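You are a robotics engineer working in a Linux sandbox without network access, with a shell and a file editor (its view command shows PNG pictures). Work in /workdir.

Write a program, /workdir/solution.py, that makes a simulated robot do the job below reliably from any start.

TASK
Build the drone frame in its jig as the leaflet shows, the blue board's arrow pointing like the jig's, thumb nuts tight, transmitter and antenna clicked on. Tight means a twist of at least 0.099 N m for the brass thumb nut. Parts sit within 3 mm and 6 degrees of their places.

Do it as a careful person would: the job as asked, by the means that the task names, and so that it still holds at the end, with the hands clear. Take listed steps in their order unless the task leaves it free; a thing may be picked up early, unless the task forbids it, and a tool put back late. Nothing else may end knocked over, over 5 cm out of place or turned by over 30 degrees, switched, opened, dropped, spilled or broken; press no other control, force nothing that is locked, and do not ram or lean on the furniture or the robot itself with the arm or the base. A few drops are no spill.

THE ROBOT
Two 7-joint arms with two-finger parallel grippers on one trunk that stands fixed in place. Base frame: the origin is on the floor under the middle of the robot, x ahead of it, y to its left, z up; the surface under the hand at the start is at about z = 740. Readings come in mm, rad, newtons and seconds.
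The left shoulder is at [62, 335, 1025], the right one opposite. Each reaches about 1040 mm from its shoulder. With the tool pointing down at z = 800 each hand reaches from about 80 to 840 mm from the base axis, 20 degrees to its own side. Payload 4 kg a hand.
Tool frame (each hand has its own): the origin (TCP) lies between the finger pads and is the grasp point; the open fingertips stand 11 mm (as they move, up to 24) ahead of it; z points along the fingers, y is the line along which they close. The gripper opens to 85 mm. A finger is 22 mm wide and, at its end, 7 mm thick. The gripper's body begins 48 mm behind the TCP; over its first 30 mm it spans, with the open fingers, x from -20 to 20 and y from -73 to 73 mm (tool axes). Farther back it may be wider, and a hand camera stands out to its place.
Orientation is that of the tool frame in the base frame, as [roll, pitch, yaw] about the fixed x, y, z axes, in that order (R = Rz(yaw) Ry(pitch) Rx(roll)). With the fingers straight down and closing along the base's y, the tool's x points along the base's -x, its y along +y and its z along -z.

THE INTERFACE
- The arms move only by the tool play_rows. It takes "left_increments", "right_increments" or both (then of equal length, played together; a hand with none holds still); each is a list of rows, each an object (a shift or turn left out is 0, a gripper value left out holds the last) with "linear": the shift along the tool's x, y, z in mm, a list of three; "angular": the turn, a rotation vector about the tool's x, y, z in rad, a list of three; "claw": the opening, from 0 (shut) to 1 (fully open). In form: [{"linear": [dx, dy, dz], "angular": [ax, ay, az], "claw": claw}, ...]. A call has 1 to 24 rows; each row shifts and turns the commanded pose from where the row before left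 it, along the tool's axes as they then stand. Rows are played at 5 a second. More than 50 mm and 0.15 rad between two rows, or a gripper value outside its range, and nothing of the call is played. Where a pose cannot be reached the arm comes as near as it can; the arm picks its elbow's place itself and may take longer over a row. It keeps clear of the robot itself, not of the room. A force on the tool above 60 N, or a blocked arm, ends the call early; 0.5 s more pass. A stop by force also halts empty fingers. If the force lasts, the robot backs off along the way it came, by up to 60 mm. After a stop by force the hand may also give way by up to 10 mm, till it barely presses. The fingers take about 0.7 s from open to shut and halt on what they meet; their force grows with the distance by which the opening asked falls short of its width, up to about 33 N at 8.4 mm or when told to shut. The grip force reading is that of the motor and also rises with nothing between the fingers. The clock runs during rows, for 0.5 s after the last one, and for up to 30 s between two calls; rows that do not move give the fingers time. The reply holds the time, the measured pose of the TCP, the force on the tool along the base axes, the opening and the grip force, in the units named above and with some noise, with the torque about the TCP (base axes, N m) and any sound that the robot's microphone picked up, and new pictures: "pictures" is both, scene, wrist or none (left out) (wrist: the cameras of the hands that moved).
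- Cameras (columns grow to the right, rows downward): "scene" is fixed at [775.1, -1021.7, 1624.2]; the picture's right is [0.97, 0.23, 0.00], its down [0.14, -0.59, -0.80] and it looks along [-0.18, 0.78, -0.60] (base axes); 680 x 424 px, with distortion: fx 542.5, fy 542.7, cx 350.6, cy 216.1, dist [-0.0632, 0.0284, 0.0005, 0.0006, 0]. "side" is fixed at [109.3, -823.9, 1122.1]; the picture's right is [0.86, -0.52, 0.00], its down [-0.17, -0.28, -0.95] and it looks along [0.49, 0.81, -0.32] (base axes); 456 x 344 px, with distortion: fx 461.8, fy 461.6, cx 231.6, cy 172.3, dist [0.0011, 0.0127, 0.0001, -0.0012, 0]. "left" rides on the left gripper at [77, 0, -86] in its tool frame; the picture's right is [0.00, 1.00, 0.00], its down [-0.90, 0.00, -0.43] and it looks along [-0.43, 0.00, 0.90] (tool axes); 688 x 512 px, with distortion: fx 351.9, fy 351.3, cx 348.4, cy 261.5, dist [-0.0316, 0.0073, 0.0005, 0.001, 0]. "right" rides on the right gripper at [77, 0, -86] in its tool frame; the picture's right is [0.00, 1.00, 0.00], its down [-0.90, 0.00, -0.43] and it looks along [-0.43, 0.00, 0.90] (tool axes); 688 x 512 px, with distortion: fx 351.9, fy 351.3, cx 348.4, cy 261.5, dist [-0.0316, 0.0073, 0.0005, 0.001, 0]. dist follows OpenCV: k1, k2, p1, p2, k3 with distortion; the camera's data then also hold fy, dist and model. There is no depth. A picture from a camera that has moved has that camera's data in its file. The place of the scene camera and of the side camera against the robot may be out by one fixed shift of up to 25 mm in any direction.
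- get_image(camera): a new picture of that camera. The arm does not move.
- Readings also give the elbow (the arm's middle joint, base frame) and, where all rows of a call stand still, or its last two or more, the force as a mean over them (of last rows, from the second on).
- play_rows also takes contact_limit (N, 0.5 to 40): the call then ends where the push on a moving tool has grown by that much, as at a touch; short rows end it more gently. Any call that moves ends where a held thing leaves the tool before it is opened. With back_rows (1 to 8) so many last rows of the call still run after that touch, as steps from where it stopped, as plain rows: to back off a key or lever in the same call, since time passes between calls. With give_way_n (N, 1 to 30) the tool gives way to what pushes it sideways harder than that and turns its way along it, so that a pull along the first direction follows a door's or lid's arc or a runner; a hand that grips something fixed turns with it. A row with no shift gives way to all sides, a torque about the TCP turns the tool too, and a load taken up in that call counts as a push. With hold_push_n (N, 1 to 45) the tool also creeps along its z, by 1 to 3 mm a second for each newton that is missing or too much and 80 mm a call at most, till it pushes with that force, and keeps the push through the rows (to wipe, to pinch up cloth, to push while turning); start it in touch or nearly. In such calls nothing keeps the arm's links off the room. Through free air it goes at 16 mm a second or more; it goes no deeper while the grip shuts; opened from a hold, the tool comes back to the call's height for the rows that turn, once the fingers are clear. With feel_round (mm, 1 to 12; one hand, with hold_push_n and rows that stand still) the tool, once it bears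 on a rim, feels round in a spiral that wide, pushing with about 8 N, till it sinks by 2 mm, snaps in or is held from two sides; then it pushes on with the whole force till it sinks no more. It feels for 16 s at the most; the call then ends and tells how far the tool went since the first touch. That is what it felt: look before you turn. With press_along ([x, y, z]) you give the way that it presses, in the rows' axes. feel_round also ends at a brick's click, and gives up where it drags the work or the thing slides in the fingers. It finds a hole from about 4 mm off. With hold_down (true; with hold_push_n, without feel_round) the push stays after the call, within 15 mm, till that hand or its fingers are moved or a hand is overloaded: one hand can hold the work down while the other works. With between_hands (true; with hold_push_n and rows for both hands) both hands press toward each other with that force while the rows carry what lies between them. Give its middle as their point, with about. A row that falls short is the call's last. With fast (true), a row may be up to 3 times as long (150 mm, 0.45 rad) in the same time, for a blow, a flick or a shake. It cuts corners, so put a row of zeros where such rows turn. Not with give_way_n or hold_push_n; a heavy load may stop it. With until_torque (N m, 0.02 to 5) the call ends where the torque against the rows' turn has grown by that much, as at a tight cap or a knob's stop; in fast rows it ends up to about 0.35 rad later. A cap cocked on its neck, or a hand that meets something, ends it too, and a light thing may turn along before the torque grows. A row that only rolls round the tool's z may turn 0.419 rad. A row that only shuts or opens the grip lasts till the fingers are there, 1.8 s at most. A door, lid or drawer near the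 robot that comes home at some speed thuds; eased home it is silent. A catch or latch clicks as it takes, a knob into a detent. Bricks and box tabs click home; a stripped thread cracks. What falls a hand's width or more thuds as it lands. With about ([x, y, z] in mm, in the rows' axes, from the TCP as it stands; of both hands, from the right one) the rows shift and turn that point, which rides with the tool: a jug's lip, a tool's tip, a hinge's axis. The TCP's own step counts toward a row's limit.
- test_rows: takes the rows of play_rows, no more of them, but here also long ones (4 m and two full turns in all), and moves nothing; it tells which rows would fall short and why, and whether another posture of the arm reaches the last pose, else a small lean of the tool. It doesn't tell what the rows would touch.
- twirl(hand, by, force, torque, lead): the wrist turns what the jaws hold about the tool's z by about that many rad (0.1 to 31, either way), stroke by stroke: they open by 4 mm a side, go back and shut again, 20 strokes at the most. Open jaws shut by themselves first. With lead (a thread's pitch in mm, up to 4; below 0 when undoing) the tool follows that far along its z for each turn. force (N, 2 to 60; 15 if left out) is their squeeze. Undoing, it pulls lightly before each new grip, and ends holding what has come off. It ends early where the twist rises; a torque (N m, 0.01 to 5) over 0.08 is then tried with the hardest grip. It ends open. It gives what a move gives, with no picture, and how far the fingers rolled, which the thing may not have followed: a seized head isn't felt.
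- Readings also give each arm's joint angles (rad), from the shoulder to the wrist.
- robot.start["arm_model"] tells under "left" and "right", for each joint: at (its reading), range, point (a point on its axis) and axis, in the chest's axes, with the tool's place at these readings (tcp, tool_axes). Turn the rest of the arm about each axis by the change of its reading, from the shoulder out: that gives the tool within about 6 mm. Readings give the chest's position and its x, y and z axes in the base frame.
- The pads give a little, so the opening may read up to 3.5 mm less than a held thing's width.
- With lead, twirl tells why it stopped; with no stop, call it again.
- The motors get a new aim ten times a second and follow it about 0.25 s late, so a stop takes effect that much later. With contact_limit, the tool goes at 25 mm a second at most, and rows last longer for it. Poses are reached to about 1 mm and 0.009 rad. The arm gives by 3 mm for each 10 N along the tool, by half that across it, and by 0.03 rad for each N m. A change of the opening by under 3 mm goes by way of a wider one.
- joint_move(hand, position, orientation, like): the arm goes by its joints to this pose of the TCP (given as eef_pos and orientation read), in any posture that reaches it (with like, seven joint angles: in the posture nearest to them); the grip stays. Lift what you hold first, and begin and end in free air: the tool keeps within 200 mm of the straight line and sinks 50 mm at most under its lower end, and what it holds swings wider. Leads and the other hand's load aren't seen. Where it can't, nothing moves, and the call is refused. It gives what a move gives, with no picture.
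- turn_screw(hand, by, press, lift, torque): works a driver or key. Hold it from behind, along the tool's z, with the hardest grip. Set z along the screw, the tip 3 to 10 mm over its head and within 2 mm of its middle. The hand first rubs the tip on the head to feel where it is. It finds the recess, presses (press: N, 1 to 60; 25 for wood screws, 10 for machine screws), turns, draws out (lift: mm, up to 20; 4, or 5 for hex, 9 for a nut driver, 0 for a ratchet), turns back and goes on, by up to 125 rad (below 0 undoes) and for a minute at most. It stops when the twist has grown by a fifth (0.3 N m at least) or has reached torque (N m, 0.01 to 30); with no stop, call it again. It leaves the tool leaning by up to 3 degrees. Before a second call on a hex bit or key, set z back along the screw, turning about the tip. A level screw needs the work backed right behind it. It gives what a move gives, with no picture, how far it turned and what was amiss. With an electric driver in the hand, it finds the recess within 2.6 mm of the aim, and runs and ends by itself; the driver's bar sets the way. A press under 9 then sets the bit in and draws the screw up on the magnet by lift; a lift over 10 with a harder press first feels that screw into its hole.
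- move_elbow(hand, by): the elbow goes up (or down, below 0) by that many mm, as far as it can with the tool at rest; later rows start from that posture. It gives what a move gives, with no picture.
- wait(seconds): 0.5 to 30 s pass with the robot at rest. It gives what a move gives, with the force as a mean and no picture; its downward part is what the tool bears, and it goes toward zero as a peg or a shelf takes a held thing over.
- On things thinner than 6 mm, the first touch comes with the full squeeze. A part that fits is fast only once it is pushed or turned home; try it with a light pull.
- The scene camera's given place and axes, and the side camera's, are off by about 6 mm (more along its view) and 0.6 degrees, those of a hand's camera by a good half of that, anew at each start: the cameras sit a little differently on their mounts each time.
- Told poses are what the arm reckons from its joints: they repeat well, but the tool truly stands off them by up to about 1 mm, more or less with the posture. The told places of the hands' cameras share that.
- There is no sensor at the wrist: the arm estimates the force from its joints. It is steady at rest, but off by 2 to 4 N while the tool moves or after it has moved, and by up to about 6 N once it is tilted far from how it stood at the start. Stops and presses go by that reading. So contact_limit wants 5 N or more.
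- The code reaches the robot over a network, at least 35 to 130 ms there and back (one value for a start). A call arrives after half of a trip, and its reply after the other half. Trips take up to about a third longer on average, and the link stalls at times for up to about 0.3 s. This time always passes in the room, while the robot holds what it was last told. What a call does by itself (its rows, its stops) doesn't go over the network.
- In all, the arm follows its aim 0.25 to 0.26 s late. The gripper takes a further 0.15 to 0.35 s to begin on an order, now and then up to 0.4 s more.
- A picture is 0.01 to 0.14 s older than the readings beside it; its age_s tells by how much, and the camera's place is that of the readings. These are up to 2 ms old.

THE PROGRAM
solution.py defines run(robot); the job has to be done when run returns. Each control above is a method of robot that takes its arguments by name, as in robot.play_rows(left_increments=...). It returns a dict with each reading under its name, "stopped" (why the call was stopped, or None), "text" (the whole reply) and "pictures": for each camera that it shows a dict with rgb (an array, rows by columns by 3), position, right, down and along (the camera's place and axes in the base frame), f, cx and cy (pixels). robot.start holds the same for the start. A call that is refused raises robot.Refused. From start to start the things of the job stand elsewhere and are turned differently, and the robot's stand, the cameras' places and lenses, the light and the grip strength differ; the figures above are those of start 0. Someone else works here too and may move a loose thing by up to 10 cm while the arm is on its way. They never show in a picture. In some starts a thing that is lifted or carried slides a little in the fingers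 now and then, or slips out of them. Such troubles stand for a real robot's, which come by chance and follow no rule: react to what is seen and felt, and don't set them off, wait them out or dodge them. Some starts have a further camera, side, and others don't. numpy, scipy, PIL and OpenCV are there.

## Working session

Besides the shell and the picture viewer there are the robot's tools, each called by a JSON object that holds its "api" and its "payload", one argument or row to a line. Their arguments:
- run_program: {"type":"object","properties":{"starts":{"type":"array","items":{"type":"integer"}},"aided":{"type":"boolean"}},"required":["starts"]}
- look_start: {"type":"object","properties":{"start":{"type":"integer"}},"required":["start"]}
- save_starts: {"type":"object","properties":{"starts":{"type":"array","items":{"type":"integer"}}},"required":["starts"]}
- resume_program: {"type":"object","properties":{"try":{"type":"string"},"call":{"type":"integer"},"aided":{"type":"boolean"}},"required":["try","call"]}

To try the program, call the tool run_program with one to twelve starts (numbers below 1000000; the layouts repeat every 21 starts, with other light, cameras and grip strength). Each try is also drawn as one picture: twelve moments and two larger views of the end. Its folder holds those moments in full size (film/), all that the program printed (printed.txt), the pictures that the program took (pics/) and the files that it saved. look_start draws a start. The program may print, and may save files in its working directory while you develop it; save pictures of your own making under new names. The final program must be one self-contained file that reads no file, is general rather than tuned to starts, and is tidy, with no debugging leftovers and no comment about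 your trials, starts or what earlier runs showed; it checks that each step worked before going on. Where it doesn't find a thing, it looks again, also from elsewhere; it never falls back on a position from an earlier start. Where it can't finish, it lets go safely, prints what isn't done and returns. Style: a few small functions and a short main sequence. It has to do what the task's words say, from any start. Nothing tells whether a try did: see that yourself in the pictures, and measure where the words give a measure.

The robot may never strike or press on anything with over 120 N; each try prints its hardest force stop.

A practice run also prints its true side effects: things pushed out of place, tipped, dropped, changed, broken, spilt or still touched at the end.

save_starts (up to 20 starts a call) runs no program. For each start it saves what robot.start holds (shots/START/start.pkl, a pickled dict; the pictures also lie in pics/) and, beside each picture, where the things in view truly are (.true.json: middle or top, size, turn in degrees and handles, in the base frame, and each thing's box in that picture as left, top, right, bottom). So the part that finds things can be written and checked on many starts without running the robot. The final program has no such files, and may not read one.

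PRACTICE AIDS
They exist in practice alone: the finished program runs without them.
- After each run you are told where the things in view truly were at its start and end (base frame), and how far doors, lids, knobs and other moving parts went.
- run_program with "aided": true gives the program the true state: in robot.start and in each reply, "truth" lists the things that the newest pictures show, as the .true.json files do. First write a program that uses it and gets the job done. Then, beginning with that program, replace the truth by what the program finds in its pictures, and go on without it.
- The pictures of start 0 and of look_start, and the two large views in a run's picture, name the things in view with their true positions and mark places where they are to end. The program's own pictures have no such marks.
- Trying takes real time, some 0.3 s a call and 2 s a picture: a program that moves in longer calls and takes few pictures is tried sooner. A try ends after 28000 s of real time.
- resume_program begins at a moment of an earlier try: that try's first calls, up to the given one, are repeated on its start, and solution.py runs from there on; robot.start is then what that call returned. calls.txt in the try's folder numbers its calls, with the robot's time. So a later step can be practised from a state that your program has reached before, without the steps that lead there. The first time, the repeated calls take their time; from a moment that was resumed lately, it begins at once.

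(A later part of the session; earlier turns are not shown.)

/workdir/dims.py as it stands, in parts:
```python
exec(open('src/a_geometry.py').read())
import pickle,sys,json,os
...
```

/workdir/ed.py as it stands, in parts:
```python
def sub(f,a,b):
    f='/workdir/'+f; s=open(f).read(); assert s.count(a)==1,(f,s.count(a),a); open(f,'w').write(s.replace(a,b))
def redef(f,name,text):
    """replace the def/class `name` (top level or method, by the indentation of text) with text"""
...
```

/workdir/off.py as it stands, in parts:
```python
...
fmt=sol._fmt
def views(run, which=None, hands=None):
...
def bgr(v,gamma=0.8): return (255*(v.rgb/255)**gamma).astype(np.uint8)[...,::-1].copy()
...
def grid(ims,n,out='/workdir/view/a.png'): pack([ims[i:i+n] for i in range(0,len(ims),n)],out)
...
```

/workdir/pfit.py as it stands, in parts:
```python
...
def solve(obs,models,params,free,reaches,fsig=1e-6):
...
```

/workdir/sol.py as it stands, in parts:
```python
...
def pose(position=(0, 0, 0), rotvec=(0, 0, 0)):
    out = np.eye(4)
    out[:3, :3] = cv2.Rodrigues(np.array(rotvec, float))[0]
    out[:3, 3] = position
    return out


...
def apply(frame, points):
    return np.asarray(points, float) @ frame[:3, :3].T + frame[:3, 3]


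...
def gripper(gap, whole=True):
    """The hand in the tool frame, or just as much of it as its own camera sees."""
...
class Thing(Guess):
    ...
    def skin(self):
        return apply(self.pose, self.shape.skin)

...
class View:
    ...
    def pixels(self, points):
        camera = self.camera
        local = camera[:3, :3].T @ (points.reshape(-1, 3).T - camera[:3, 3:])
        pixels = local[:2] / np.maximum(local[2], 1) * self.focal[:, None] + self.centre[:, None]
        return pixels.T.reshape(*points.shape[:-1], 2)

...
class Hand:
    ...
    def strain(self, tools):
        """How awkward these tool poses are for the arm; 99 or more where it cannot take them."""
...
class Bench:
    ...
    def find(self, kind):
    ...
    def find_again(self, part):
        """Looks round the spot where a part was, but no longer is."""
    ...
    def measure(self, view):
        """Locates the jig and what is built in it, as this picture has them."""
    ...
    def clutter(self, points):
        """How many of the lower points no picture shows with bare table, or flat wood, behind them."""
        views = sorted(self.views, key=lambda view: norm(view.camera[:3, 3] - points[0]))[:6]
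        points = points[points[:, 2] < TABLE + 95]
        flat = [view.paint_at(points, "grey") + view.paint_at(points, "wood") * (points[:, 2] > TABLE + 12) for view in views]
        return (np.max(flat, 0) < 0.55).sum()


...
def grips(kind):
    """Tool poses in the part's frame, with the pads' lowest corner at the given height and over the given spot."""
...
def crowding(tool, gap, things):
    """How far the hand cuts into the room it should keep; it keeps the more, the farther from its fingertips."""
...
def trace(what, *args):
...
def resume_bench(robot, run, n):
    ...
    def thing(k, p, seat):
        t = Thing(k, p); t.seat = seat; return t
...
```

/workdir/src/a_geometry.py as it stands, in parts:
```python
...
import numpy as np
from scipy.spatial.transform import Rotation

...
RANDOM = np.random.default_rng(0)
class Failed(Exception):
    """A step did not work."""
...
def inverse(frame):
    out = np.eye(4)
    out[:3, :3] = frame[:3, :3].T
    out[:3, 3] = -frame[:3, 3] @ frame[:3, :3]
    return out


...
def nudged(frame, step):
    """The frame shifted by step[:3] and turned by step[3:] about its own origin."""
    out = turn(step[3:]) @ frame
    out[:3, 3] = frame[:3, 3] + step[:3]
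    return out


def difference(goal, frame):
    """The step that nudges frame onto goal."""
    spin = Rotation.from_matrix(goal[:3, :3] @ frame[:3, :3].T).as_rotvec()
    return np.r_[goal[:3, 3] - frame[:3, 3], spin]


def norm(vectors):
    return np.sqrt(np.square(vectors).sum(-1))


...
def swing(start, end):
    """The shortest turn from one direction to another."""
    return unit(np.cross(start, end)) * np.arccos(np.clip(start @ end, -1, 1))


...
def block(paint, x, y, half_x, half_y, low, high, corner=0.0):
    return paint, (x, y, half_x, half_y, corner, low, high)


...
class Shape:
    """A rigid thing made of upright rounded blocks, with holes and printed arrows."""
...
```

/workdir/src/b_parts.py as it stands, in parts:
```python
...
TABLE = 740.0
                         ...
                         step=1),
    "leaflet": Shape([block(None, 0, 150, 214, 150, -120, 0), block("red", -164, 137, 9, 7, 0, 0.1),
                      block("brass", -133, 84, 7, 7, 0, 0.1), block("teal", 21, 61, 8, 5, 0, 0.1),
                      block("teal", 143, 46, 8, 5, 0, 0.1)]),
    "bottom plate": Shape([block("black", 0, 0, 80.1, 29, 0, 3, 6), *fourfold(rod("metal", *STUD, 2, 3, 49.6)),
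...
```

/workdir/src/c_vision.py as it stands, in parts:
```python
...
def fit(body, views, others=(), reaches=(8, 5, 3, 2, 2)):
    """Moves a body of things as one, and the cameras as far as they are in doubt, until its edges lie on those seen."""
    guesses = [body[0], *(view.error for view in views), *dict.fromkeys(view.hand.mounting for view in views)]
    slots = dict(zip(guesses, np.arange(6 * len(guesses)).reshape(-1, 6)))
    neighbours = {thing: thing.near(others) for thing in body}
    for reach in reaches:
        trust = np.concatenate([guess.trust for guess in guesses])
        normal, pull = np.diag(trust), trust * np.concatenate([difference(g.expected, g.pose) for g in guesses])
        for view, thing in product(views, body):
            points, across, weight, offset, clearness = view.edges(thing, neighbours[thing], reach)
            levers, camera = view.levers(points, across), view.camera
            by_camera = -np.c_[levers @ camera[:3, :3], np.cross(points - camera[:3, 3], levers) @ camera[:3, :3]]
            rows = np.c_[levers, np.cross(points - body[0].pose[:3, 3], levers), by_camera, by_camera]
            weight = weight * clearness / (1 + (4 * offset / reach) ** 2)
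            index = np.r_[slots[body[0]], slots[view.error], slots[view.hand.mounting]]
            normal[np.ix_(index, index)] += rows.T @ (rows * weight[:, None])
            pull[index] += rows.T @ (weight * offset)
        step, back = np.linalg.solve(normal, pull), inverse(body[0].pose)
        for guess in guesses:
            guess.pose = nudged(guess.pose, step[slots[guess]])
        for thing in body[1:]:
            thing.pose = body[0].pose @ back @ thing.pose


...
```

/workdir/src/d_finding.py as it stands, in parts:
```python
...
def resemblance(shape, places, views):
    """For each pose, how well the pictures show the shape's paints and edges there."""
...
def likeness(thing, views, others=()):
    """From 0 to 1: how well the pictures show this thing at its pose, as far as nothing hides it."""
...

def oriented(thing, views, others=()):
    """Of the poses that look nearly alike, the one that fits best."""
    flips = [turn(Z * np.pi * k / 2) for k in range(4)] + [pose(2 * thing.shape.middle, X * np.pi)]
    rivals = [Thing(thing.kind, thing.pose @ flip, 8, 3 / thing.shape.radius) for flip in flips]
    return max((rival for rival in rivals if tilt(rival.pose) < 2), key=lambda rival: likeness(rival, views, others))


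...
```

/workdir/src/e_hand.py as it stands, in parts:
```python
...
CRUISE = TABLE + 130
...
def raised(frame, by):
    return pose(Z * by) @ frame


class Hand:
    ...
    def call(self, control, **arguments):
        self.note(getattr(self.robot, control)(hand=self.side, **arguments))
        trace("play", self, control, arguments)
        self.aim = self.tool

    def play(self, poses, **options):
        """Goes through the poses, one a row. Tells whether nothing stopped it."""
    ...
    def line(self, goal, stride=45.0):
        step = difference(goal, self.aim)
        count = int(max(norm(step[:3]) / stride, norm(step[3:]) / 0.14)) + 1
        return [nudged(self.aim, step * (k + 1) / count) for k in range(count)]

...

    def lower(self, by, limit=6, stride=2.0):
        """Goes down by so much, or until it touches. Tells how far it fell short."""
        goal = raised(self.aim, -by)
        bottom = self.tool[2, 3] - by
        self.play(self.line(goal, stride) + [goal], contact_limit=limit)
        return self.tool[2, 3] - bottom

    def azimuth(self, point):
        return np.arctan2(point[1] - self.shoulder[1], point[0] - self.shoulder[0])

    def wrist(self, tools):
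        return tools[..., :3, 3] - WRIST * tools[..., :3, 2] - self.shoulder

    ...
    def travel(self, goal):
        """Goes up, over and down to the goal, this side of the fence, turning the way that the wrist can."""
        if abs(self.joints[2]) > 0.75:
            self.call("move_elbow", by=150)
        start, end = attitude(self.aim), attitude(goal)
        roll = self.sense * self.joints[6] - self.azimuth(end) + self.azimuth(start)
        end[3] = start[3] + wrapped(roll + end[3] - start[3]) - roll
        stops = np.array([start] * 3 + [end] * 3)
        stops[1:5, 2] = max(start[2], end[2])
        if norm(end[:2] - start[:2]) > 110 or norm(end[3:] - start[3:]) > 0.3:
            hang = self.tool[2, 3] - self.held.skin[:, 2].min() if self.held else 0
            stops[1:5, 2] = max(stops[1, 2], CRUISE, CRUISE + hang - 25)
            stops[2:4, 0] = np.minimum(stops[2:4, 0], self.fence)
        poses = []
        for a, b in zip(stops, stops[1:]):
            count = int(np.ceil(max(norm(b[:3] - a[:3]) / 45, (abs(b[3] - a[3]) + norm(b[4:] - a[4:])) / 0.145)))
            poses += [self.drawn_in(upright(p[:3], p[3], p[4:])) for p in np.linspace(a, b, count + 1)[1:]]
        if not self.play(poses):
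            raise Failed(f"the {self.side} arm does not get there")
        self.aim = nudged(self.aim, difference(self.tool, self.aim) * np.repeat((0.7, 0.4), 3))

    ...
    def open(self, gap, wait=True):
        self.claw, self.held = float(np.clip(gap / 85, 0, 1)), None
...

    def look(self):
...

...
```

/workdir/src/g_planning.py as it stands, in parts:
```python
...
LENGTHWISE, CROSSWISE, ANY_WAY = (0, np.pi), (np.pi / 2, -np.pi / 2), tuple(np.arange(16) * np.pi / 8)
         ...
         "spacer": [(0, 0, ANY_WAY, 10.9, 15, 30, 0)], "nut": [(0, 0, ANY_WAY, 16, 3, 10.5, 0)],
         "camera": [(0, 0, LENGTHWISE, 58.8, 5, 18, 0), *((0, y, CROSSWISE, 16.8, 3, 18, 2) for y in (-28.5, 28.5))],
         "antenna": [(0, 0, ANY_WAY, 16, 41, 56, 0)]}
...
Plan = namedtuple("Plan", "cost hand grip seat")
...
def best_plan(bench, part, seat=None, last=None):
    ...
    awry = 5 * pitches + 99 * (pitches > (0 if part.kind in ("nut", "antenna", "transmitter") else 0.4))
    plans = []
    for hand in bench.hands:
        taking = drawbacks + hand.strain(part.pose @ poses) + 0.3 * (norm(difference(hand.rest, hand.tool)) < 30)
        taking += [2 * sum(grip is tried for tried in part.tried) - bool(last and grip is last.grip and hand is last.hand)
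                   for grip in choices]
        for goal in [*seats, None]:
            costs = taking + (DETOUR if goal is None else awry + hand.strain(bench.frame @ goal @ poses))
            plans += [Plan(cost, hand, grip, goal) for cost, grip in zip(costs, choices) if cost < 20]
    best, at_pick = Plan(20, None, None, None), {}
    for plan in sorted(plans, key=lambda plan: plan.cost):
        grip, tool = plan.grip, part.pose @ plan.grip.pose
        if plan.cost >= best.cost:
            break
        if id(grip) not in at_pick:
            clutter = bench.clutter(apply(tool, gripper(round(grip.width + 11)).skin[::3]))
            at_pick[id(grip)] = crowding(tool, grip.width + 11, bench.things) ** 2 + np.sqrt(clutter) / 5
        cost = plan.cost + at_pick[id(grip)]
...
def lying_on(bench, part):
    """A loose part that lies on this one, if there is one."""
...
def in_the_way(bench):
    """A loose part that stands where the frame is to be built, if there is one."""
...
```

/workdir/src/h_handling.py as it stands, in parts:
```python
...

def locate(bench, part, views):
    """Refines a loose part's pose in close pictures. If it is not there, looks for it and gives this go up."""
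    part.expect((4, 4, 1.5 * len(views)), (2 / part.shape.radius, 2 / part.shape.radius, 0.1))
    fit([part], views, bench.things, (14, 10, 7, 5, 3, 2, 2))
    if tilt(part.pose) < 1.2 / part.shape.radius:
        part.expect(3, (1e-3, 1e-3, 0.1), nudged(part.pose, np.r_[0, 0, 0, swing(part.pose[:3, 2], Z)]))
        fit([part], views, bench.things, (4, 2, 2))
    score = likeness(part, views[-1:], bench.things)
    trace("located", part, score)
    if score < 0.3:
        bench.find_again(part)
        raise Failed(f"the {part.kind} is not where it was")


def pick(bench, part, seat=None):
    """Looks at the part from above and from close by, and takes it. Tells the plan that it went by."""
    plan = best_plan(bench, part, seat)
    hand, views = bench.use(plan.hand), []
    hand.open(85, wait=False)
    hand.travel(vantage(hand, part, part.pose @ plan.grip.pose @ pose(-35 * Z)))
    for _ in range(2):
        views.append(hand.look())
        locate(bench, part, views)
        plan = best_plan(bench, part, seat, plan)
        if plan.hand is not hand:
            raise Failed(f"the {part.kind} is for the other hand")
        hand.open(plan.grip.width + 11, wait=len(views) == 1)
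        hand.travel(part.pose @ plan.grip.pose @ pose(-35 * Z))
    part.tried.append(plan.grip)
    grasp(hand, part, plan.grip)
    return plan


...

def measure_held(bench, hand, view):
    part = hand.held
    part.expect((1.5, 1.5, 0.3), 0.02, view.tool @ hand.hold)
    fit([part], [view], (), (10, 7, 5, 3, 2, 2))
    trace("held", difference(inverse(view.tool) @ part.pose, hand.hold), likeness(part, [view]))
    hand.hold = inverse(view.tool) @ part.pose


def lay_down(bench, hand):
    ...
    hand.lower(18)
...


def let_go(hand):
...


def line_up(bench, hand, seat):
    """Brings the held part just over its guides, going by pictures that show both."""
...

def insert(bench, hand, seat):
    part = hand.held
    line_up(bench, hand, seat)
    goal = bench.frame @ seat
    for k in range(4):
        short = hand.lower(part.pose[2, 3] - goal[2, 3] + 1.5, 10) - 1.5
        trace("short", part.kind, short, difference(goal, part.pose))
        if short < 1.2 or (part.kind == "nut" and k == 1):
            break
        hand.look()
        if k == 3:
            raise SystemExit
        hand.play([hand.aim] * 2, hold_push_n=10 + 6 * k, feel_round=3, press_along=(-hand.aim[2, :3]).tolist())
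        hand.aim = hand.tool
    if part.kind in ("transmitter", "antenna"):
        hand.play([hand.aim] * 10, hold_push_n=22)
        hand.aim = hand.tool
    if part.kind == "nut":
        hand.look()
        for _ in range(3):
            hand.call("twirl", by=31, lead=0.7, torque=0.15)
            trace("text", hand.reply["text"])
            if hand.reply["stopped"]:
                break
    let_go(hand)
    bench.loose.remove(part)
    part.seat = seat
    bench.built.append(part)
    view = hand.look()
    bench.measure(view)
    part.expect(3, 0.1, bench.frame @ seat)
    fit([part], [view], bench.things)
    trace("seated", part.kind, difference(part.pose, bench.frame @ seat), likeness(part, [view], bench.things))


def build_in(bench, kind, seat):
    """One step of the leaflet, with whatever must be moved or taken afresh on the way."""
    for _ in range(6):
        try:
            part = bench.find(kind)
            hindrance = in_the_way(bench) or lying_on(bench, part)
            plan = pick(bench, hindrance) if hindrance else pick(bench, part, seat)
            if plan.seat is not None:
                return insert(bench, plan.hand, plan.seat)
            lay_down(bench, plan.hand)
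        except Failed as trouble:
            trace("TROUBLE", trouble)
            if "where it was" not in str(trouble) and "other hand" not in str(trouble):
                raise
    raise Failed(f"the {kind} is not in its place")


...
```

```bash
cd /workdir && V=2 W=300 ./lg 118; ./pv 118 1 2 3 4 5 -z
```

```text
450.7 . l 2 [461.00 446.70 797.70 y49.7 l-1.0,0.3] e(0.10 0.10 0.30 0.00 0.00 0.00) g0.0 F[2.2, 0.0, 1.0]
450.7 text time: 450.7
451.4 . l 1 [460.80 446.40 803.20 y49.7 l-1.0,0.3] e(-0.10 -0.20 -0.20 0.00 0.00 0.00) g0.0 F[1.9, -0.2, -0.5]
452.2 . l 1 [461.00 446.50 803.50 y49.7 l-1.0,0.3] e(0.16 0.01 0.21 0.00 0.00 0.00) g0.0 F[1.7, -0.4, -0.5]
452.2 # picture 1
457.7 . l 24 {cl: 10} [460.90 446.00 783.70 y49.7 l-1.0,0.3] e(0.06 -0.49 -0.84 0.00 0.00 0.00) g0.0 F[0.7, -0.1, 1.3]
460.1 . l 9 {cl: 10} [460.40 445.90 777.70 y49.7 l-1.0,0.3] e(-0.44 -0.59 -0.59 0.00 0.00 0.00) g0.0 F[1.0, 0.1, 1.0]
460.9 . l 1 [460.50 445.90 784.10 y49.7 l-0.9,0.1] e(-0.34 -0.59 -0.19 0.05 -0.12 0.00) g0.0 F[0.6, -1.1, -0.4]
461.6 . l 1 [460.20 445.80 783.70 y49.7 l-1.0,0.3] e(-0.46 -0.37 -0.49 -0.01 0.02 -0.00) g0.0 F[0.7, -1.1, 0.0]
461.6 # picture 2
467.1 . l 24 {cl: 20} [460.80 445.50 773.80 y49.7 l-1.0,0.3] e(0.14 -0.67 8.36 -0.01 0.02 -0.00) g0.0 F[1.2, -0.3, 2.8] TOUCH24"}
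467.9 . l 1 [460.40 445.70 779.80 y49.7 l-0.9,0.2] e(-0.40 0.20 0.00 0.09 -0.07 0.00) g0.0 F[1.9, -0.1, 0.1]
468.7 . l 1 [460.40 445.70 779.50 y49.7 l-1.0,0.3] e(-0.18 0.09 -0.30 -0.02 0.01 0.00) g0.0 F[2.0, -0.3, 0.7]
468.7 # picture 3
474.1 . l 24 {cl: 30} [461.00 445.40 773.70 y49.7 l-0.6,0.0] e(0.42 -0.21 12.65 0.33 -0.20 -0.00) g0.0 F[-4.1, -0.8, 28.6]
476.5 . l 9 {cl: 30} [461.00 445.40 773.60 y49.8 l-0.5,0.0] e(0.42 -0.21 18.80 0.45 -0.23 0.06) g0.0 F[-7.8, -1.9, 43.7]
477.3 . l 1 [461.00 445.40 773.70 y49.8 l-0.6,0.1] e(0.00 0.00 -5.90 -0.09 0.07 0.00) g0.0 F[-4.8, -1.2, 31.9]
478.1 . l 1 [461.00 445.40 773.70 y49.8 l-0.6,0.1] e(0.00 0.00 -2.65 -0.07 0.06 0.00) g0.0 F[-4.9, -1.2, 31.7]
478.1 # picture 4
482.3 . l 24 {cl: 40} [461.60 446.30 773.70 y49.8 l-0.4,0.2] e(0.60 0.90 16.10 0.17 0.16 -0.00) g0.0 F[-0.6, -0.1, 5.8] stopped in row 18 (left hand): the force on the tool passed its limit at 61 N (the readings are from after the stop); the commanded pose is now the measured one {'stops so far': '1
483.1 . l 1 [461.80 446.30 778.80 y49.8 l-0.5,-0.0] e(0.20 0.00 -0.90 -0.10 -0.21 0.00) g0.0 F[1.2, -0.1, -0.1] {'stops so far': '1, the hardest at 61 N'}
483.9 . l 1 [461.90 445.90 778.60 y49.8 l-0.5,0.0] e(0.19 -0.40 -0.61 -0.13 -0.13 0.00) g0.0 F[1.0, -0.4, 0.1] {'stops so far': '1, the hardest at 61 N'}
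483.9 # picture 5
```

View /workdir/view/a.png

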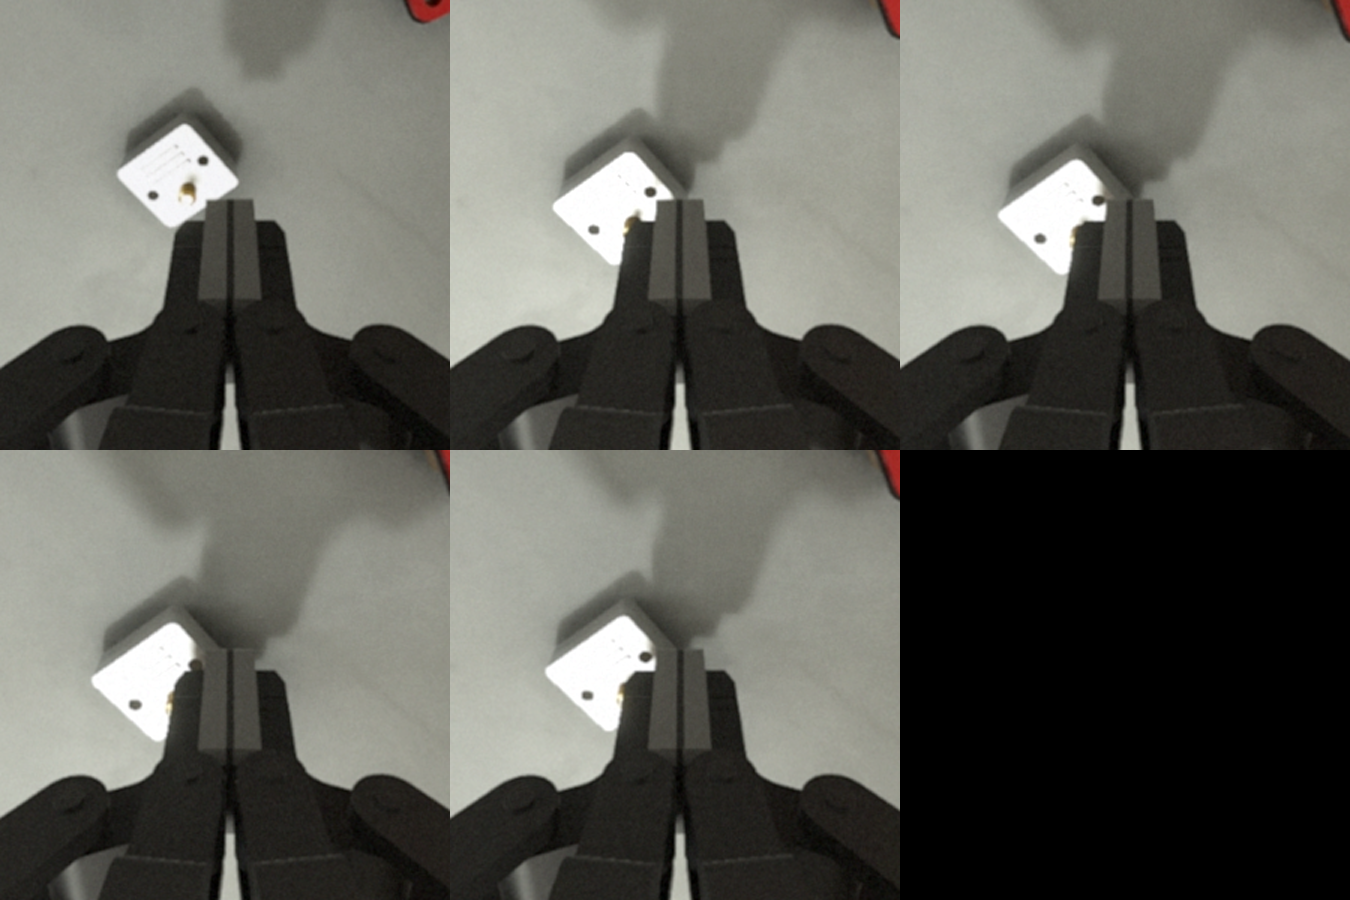

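```bash
cd /workdir && paste <(sed -n 300,338p runs/014_start118/calls.txt) <(sed -n 300,338p runs/015_start118/calls.txt) | cut -c1-80; ls runs/015_start118 | head -20
```

```text
300 402.2 s play_rows	300 402.2 s play_rows
301 407.6 s play_rows	301 407.6 s play_rows
302 409.0 s play_rows	302 409.0 s play_rows
303 409.9 s play_rows	303 409.9 s play_rows
304 410.7 s play_rows	304 410.7 s play_rows
305 419.2 s play_rows	305 419.2 s play_rows
306 420.0 s play_rows	306 420.0 s play_rows
307 420.8 s play_rows	307 420.8 s play_rows
308 420.9 s get_image	308 420.9 s get_image
309 422.9 s play_rows	309 422.9 s play_rows
310 424.8 s move_elbow	310 424.8 s move_elbow
311 426.3 s play_rows	311 426.3 s play_rows
312 427.1 s play_rows	312 427.1 s play_rows
313 427.2 s get_image	313 427.2 s get_image
314 428.3 s play_rows	314 428.3 s play_rows
315 429.1 s play_rows	315 429.1 s play_rows
316 429.9 s play_rows	316 429.9 s play_rows
317 431.4 s play_rows	317 431.4 s play_rows
318 433.0 s play_rows	318 433.0 s play_rows
319 433.8 s play_rows	319 433.8 s play_rows
320 439.3 s play_rows	320 436.0 s play_rows
321 440.6 s play_rows	321 437.4 s play_rows
322 441.4 s play_rows	322 438.1 s play_rows
323 441.5 s get_image	323 438.2 s get_image
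324 442.6 s play_rows	324 439.5 s play_rows
325 443.4 s play_rows	325 440.2 s play_rows
326 444.1 s play_rows	326 441.0 s play_rows
327 444.2 s get_image	327 441.1 s get_image
328 445.2 s play_rows	328 442.1 s play_rows
329 446.0 s play_rows	329 442.9 s play_rows
330 446.8 s play_rows	330 443.6 s play_rows
331 447.6 s play_rows	331 444.4 s play_rows
332 448.3 s play_rows	332 445.2 s play_rows
333 449.1 s play_rows	333 446.0 s play_rows
334 449.9 s play_rows	334 446.7 s play_rows
335 450.6 s play_rows	335 447.5 s play_rows
336 452.4 s play_rows	336 449.3 s play_rows
337 455.0 s play_rows	337 450.7 s play_rows
338 457.2 s play_rows	338 451.4 s play_rows
calls.txt
film
film.png
log.txt
pics
printed.txt
solution.py
v001.pkl
v002.pkl
v003.pkl
v004.pkl
v005.pkl
```

```bash
cd /workdir; G='located|again|TROUBLE|picture|plan' W=150 ./lg 014_start118 557 645 | head -50
```

```text
557.0 # picture 21
557.0 plan <spacer [742.76 -253.29 739.02 y-131.3 t0.5,-0.4]> 1.52 right [2.11 -2.11 41.29 y135.0 l8.1,8.1] True 1
564.5 # picture 22
564.5 located <spacer [745.40 -255.57 738.51 y-131.3 t-5.8,-4.5]> 0.27
567.3 # picture 23
569.6 # picture 24
571.6 # picture 25
571.6 again [<spacer [745.15 -251.99 739.41 y94.8 t4.7,-1.1]>]
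571.6 TROUBLE the spacer is not where it was
571.6 plan <spacer [420.82 -385.19 739.60 y-77.1 t-0.1,0.2]> 1.57 right [-2.98 0.00 41.29 y-0.0 l-0.0,-11.5] True 1
576.4 # picture 26
576.4 located <spacer [423.98 -386.70 738.04 y-77.1 t-0.0,-0.0]> 0.72
576.4 plan <spacer [423.98 -386.70 738.04 y-77.1 t-0.0,-0.0]> 0.56 right [-2.98 0.00 41.29 y-0.0 l-0.0,-11.5] True 1
581.1 # picture 27
581.1 located <spacer [423.15 -386.42 739.84 y-77.1 t0.0,-0.0]> 0.63
581.1 plan <spacer [423.15 -386.42 739.84 y-77.1 t0.0,-0.0]> 0.56 right [-2.98 0.00 41.29 y-0.0 l-0.0,-11.5] True 1
592.6 # picture 28
595.4 # picture 29
610.8 # picture 30
610.8 plan <spacer [440.08 -240.49 739.37 y75.5 t0.0,0.1]> -0.10 right [0.00 0.00 39.60 y-67.5 l-0.0,0.0] True 1
615.3 # picture 31
615.3 located <spacer [443.08 -241.27 739.34 y75.5 t-4.3,-5.7]> 0.14
617.5 # picture 32
619.8 # picture 33
623.4 # picture 34
623.4 again [<spacer [442.23 -241.56 739.69 y-168.6 t-0.1,0.2]>]
623.4 TROUBLE the spacer is not where it was
623.4 plan <spacer [745.15 -251.99 739.41 y94.8 t4.7,-1.1]> -0.01 right [0.00 0.00 39.60 y-90.0 l0.0,0.0] True 1
627.0 # picture 35
627.0 located <spacer [744.42 -255.33 738.16 y94.8 t-0.0,-0.0]> 0.65
627.0 plan <spacer [744.42 -255.33 738.16 y94.8 t-0.0,-0.0]> -1.10 right [0.00 0.00 39.60 y-90.0 l0.0,0.0] True 1
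631.5 # picture 36
631.5 located <spacer [744.45 -254.70 739.86 y94.8 t-0.0,-0.0]> 0.74
631.5 plan <spacer [744.45 -254.70 739.86 y94.8 t-0.0,-0.0]> -1.10 right [0.00 0.00 39.60 y-90.0 l0.0,0.0] True 1
642.1 # picture 37
```

```bash
cd /workdir && ./pv 014_start118 21 22 23 30 31 45
```

```text
(no output)
```

View /workdir/view/a.png

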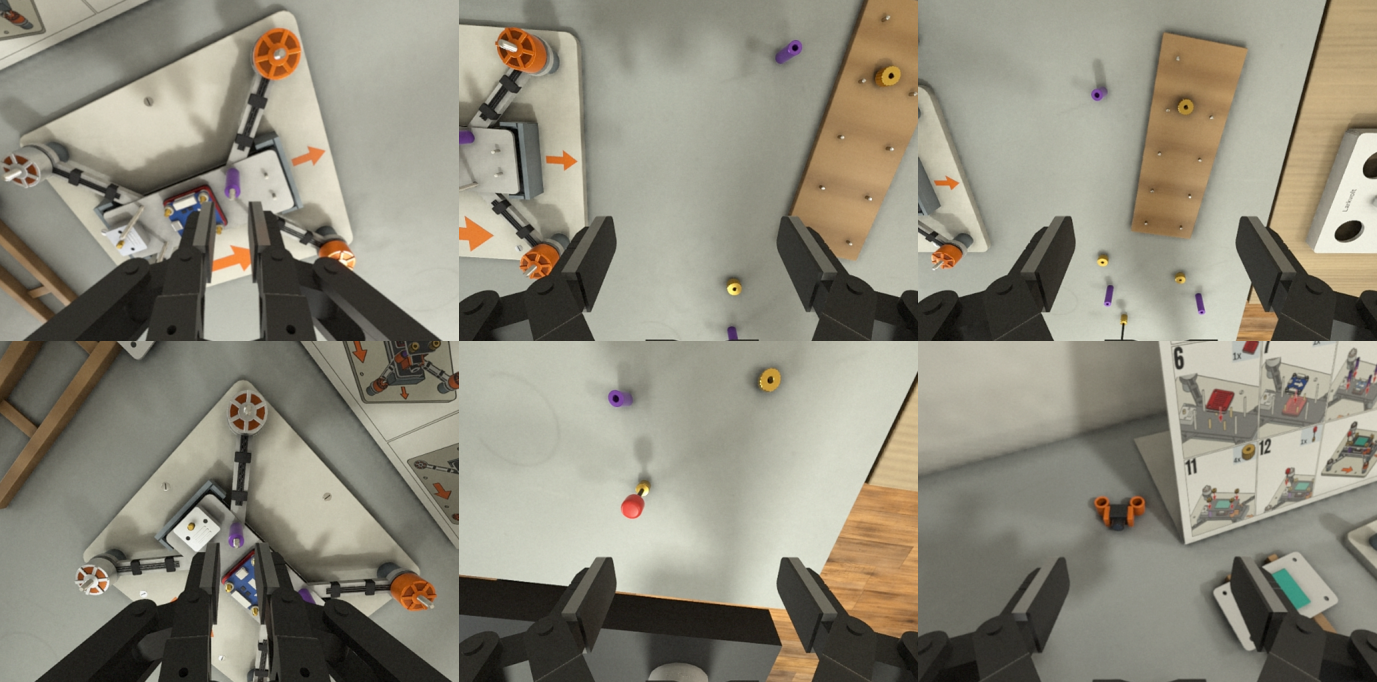

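```bash
cd /workdir && export OMP_NUM_THREADS=1 OPENBLAS_NUM_THREADS=1 && python - <<'E'
from off import *
b=resume_bench(None,'014_start118',13)
for h in b.hands: h.tool=h.aim
p=[t for t in b.loose if t.kind=='camera'][0]; print(fmt(b.fixed[1].pose), fmt(apply(b.fixed[1].pose,[(-214,0,0),(-214,300,0)])))
h=b.hands[0]
for g in grips('camera'):
    t=p.pose@g.pose; s=h.strain(t[None])[0]
    if s<20:
        print(fmt(g.pose),g.width,f'{s:.1f}',[(x.kind,round(crowding(t,g.width+11,[x]),1)) for x in b.things if crowding(t,g.width+11,[x])>crowding(t,g.width+11,[])],round(crowding(t,g.width+11,[]),1),b.clutter(apply(t,gripper(round(g.width+11)).skin[::3])))
E
```

```text
[802.33 138.12 740.07 y-94.1 t-4.3,-59.9] [[817.72, 351.57, 740.15], [967.27, 340.69, 999.99]]
[3.94 0.00 27.23 y0.0 l-0.0,22.9] 58.8 1.2 [('leaflet', np.float64(12.4))] 0 30
[3.94 -0.00 27.23 y180.0 l0.0,22.9] 58.8 0.4 [('leaflet', np.float64(10.8))] 0 38
[5.30 0.00 27.30 y0.0 l-0.0,34.4] 58.8 1.5 [('leaflet', np.float64(6.1))] 0 29
[5.30 -0.00 27.30 y180.0 l0.0,34.4] 58.8 0.7 [('leaflet', np.float64(5.0))] 0 25
[6.19 0.00 26.47 y0.0 l-0.0,45.8] 58.8 1.9 [('leaflet', np.float64(3.7))] 0 27
[6.19 -0.00 26.47 y180.0 l0.0,45.8] 58.8 1.1 [('leaflet', np.float64(3.7))] 0 24
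[6.41 -0.00 24.79 y180.0 l0.0,57.3] 58.8 1.5 [('leaflet', np.float64(2.7))] 0 20
```

```bash
cd /workdir && export OMP_NUM_THREADS=1 OPENBLAS_NUM_THREADS=1 && python - <<'E'
from off import *
b=resume_bench(None,'014_start118',13)
L=b.fixed[1]
vs=[b.views[i] for i in (2,3,5,12,14)]+views('014_start118',[45])
ims=[]
for v in vs:
    im=bgr(v)
    P=[(-214,y,0) for y in range(300,0,-10)]+[(x,0,0) for x in range(-214,214,10)]+[(214,y,0) for y in range(0,300,10)]
    for p in v.pixels(apply(L.pose,P)): cv2.circle(im,tuple(np.int32(p)),2,(0,0,255),-1)
    ims.append(cv2.resize(im,(459,341),interpolation=cv2.INTER_AREA))
grid(ims,3)
E
```

```text
(no output)
```

View /workdir/view/a.png

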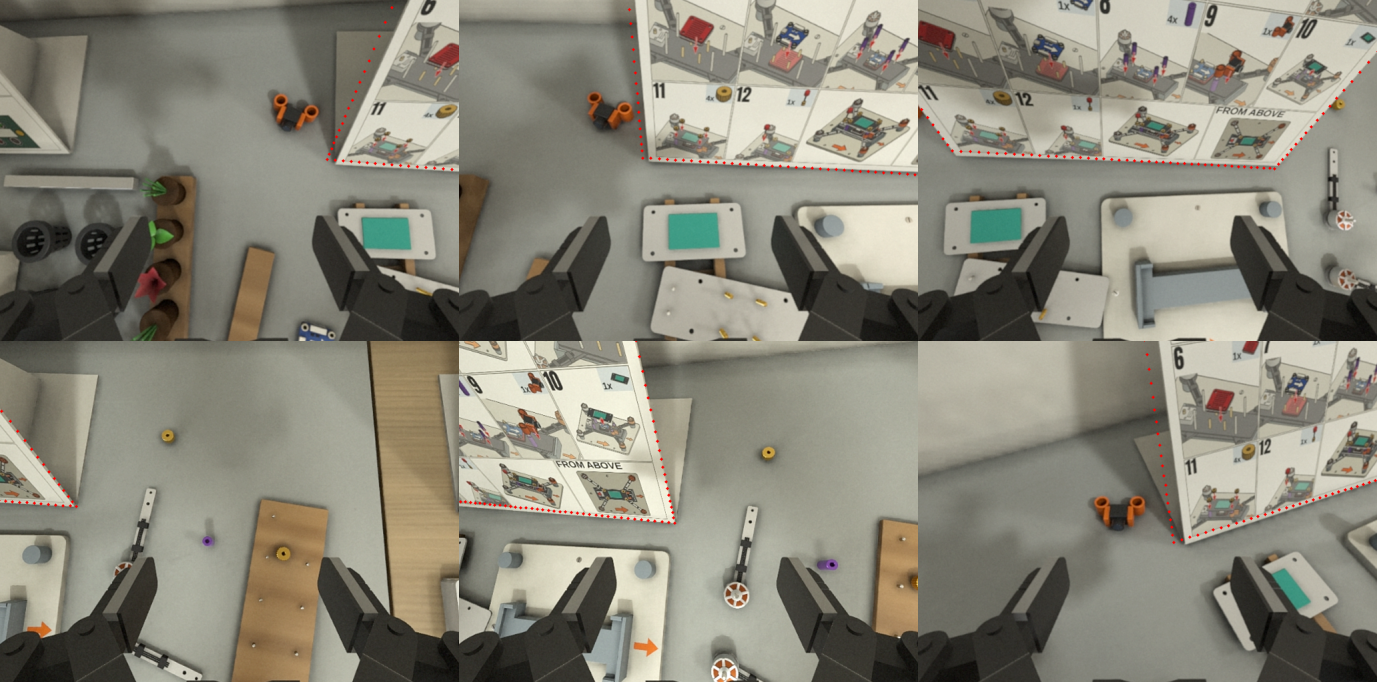

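```bash
cd /workdir && export OMP_NUM_THREADS=1 OPENBLAS_NUM_THREADS=1 && python - <<'E'
from ed import *
sub('src/b_parts.py','''Shape([block(None, 0, 150, 214, 150, -120, 0), block("red", -164, 137, 9, 7, 0, 0.1),
                      block("brass", -133, 84, 7, 7, 0, 0.1), block("teal", 21, 61, 8, 5, 0, 0.1),
                      block("teal", 143, 46, 8, 5, 0, 0.1)]),''','''Shape([block(None, 0, 150, 211, 150, -9, 0), block(None, 0, 150, 175, 150, -120, 0),
                      block("red", -164, 137, 9, 7, 0, 0.1), block("brass", -133, 84, 7, 7, 0, 0.1),
                      block("teal", 21, 61, 8, 5, 0, 0.1), block("teal", 143, 46, 8, 5, 0, 0.1)]),''')
sub('src/g_planning.py','''"camera": [(0, 0, LENGTHWISE, 58.8, 5, 18, 0), *((0, y, CROSSWISE, 16.8, 3, 18, 2) for y in (-28.5, 28.5))],''',
'''"camera": [(0, 0, LENGTHWISE, 58.8, 5, 18, 0), (21.5, 0, LENGTHWISE, 32.8, 5, 18, 1),
                    *((0, y, CROSSWISE, 16.8, 3, 18, 2) for y in (-28.5, 28.5))],''')
sub('src/g_planning.py','if cost < 20]','if cost < 90]')
sub('src/g_planning.py','Plan(20, None, None, None)','Plan(90, None, None, None)')
redef('src/c_vision.py','expect','''
    def expect(self, shift, spin, place=None, axes=np.eye(3)):
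        """Takes the pose as known to within that shift along, and that spin about, the given axes."""
        self.pose = self.expected = self.pose if place is None else place
        self.doubt = np.kron(np.eye(2), axes) * np.r_[np.ones(3) * shift, np.ones(3) * spin]
''')
sub('src/c_vision.py','''    for reach in reaches:
        trust = np.concatenate([guess.trust for guess in guesses])
        normal, pull = np.diag(trust), trust * np.concatenate([difference(g.expected, g.pose) for g in guesses])
''','''    trust = block_diag(*(np.linalg.inv(guess.doubt @ guess.doubt.T) for guess in guesses))
    for reach in reaches:
        normal, pull = trust.copy(), trust @ np.concatenate([difference(g.expected, g.pose) for g in guesses])
''')
sub('src/a_geometry.py','from scipy.spatial','from scipy.linalg import block_diag\nfrom scipy.spatial')
sub('src/d_finding.py','''def oriented(thing''','''def refit(thing, views, others=()):
    """Fits a thing from its expected pose, and from the likeliest of many within its doubt. Tells its likeness."""
    places = np.array([nudged(thing.expected, thing.doubt @ step) for step in RANDOM.normal(size=(600, 6))])
    results = []
    for thing.pose in [thing.expected, *places[resemblance(thing.shape, places, views).argsort()[-2:]]]:
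        fit([thing], views, others, (7, 5, 3, 2, 2))
        strain = norm(np.linalg.solve(thing.doubt, difference(thing.pose, thing.expected)))
        results.append((likeness(thing, views, others) - strain / 100, thing.pose))
    score, thing.pose = max(results, key=lambda result: result[0])
    return score


def oriented(thing''')
redef('src/e_hand.py','lower','''
    def lower(self, by, limit=6, stride=2.0):
        """Goes down by so much, or until it touches. Tells how far it fell short."""
        goal, bottom = raised(self.aim, -by), self.tool[2, 3] - by
        self.play(self.line(goal, max(stride, abs(by) / 22)) + [goal], contact_limit=limit)
        return self.tool[2, 3] - bottom

    def feel_in(self, push, width):
        """Rubs the held part round on what it rests on, until it sinks."""
        self.play([self.aim] * 2, hold_push_n=push, feel_round=width, press_along=(-self.aim[2, :3]).tolist())
        self.aim = self.tool
''')
sub('src/e_hand.py','CRUISE + hang - 25)','CRUISE + hang - 38)')
sub('src/e_hand.py','''            count = int(np.ceil(max(norm(b[:3] - a[:3]) / 45, (abs(b[3] - a[3]) + norm(b[4:] - a[4:])) / 0.145)))
''','''            spin = abs(b[3] - a[3]) + norm(b[4:] - a[4:])
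            count = int(np.ceil(max(norm(b[:3] - a[:3]) / (28 if self.held else 45), spin / 0.145)))
''')
s=open('src/h_handling.py').read()
s=s[:s.index('def locate')]+'''def levelled(place):
    return nudged(place, np.r_[0, 0, 0, swing(place[:3, 2], Z)])


def locate(bench, part, views):
    """Refines a loose part's pose in close pictures; in doubt, it stands level."""
    last, results = part.pose, []
    for place, lean, bonus in ((last, 2 / part.shape.radius, 0), (levelled(last), 1e-3, 0.03)):
        part.expect((3, 3, 1.5 * len(views)), (lean, lean, 0.08), place)
        results.append((refit(part, views, bench.things) + bonus, part.pose))
    part.pose = max(results, key=lambda result: result[0])[1]
    score = likeness(part, views[-1:], bench.things)
    trace("located", part, score, [result[0] for result in results])
    if score < 0.27:
        raise Failed(f"the {part.kind} is not where it was")


'''+s[s.index('def pick'):]
open('src/h_handling.py','w').write(s)
redef('src/h_handling.py','measure_held','''
def measure_held(hand, view):
    """Refines where the part sits in the fingers; if that is far from where it was, it has slid."""
    part, results = hand.held, []
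    for shift, pitch, bonus in (((1, 0.3, 0.3), 0.015, 0.04), ((3, 0.3, 3), 0.1, 0)):
        part.expect(shift, (0.01, pitch, 0.015), view.tool @ hand.hold, view.tool[:3, :3])
        results.append((refit(part, [view]) + bonus, part.pose))
    part.pose = max(results, key=lambda result: result[0])[1]
    trace("held", difference(inverse(view.tool) @ part.pose, hand.hold), [result[0] for result in results])
    hand.hold = inverse(view.tool) @ part.pose
''')
sub('src/h_handling.py','measure_held(bench, hand, view)','measure_held(hand, view)')
redef('src/h_handling.py','insert','''
def insert(bench, hand, seat):
    part = hand.held
    line_up(bench, hand, seat)
    goal = bench.frame @ seat
    for k in range(4):
        short = hand.lower(part.pose[2, 3] - goal[2, 3] + 1.5, 8) - 1.5
        trace("short", part.kind, short, difference(goal, part.pose))
        if short < 1.5 or (part.kind == "nut" and k == len(bench.built) % 2):
            break
        hand.look()
        if k == 3:
            raise Failed(f"the {part.kind} does not go on")
        hand.feel_in(10 + 6 * k, 3)
    if part.kind in ("transmitter", "antenna"):
        for limit in (0, 15, 28):
            if limit:
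                hand.lower(part.pose[2, 3] - goal[2, 3], 8)
                hand.lower(limit / 2.5, limit, 0.6)
            hand.play([hand.aim])
            hand.lower(hand.aim[2, 3] - hand.tool[2, 3], 40)
            hand.lower(-7, 6, 0.7)
            hand.look()
        hand.lower(part.pose[2, 3] - goal[2, 3] + 1.5, 8)
    if part.kind == "nut":
        hand.look()
        for _ in range(4):
            hand.call("twirl", by=31, lead=0.7, torque=0.15)
            trace("text", [line for line in hand.reply["text"].splitlines() if not line.startswith(("left_", "right_", "chest"))])
            hand.claw = hand.gap / 85
            hand.look()
            if hand.reply["stopped"] or part.pose[2, 3] - goal[2, 3] < 0.5:
                break
    let_go(hand)
    view = hand.look()
    bench.measure(view)
    part.expect((0.7, 0.7, 1), 0.015, bench.frame @ seat)
    score = refit(part, [view], bench.things)
    trace("seated", part.kind, difference(part.pose, bench.frame @ seat), score)
    bench.loose.remove(part)
    part.seat = seat
    bench.built.append(part)
''')
redef('src/h_handling.py','build_in','''
def recover(bench, part):
    """After a trouble: gets the hands empty and clear, and finds out where the part is now."""
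    for hand in bench.hands:
        if hand.held and hand.gap > 4:
            hand.lower(hand.held.skin[:, 2].min() - TABLE - 90, 15)
            lay_down(bench, hand)
        elif hand.claw == 0:
            hand.open(hand.gap + 9)
        hand.play(hand.line(raised(hand.aim, max(CRUISE - hand.aim[2, 3], 0))))
    bench.find_again(part)


def build_in(bench, kind, seat):
    """One step of the leaflet, with whatever must be moved or taken afresh on the way."""
    for _ in range(8):
        part = bench.find(kind)
        hindrance = in_the_way(bench) or lying_on(bench, part)
        try:
            plan = pick(bench, hindrance) if hindrance else pick(bench, part, seat)
            if plan.seat is not None:
                return insert(bench, plan.hand, plan.seat)
            lay_down(bench, plan.hand)
        except Failed as trouble:
            trace("TROUBLE", trouble)
            recover(bench, hindrance or part)
    raise Failed(f"the {kind} is not in its place")
''')
E
python build.py && python - <<'E'
from off import *
b=resume_bench(None,'014_start118',10)
sol.trace=lambda w,*a: print(w,fmt(a))
H={h.side:h for h in b.hands}
for n,x in ((22,742),(31,440)):
    t0=time.time(); p=min(b.loose,key=lambda t:abs(t.pose[0,3]-x)+99*(t.kind!='spacer'))
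    locate(b,p,views('014_start118',[n],H)); print(time.time()-t0)
E
```

```text
1317 lines
located [<spacer [745.12 -255.29 738.66 y-131.3 t-0.0,-0.0]>, 0.73, [0.72, 0.75]]
0.21549320220947266
located [<spacer [442.75 -241.39 738.86 y75.5 t0.0,0.0]>, 0.63, [0.65, 0.65]]
0.18221473693847656
```

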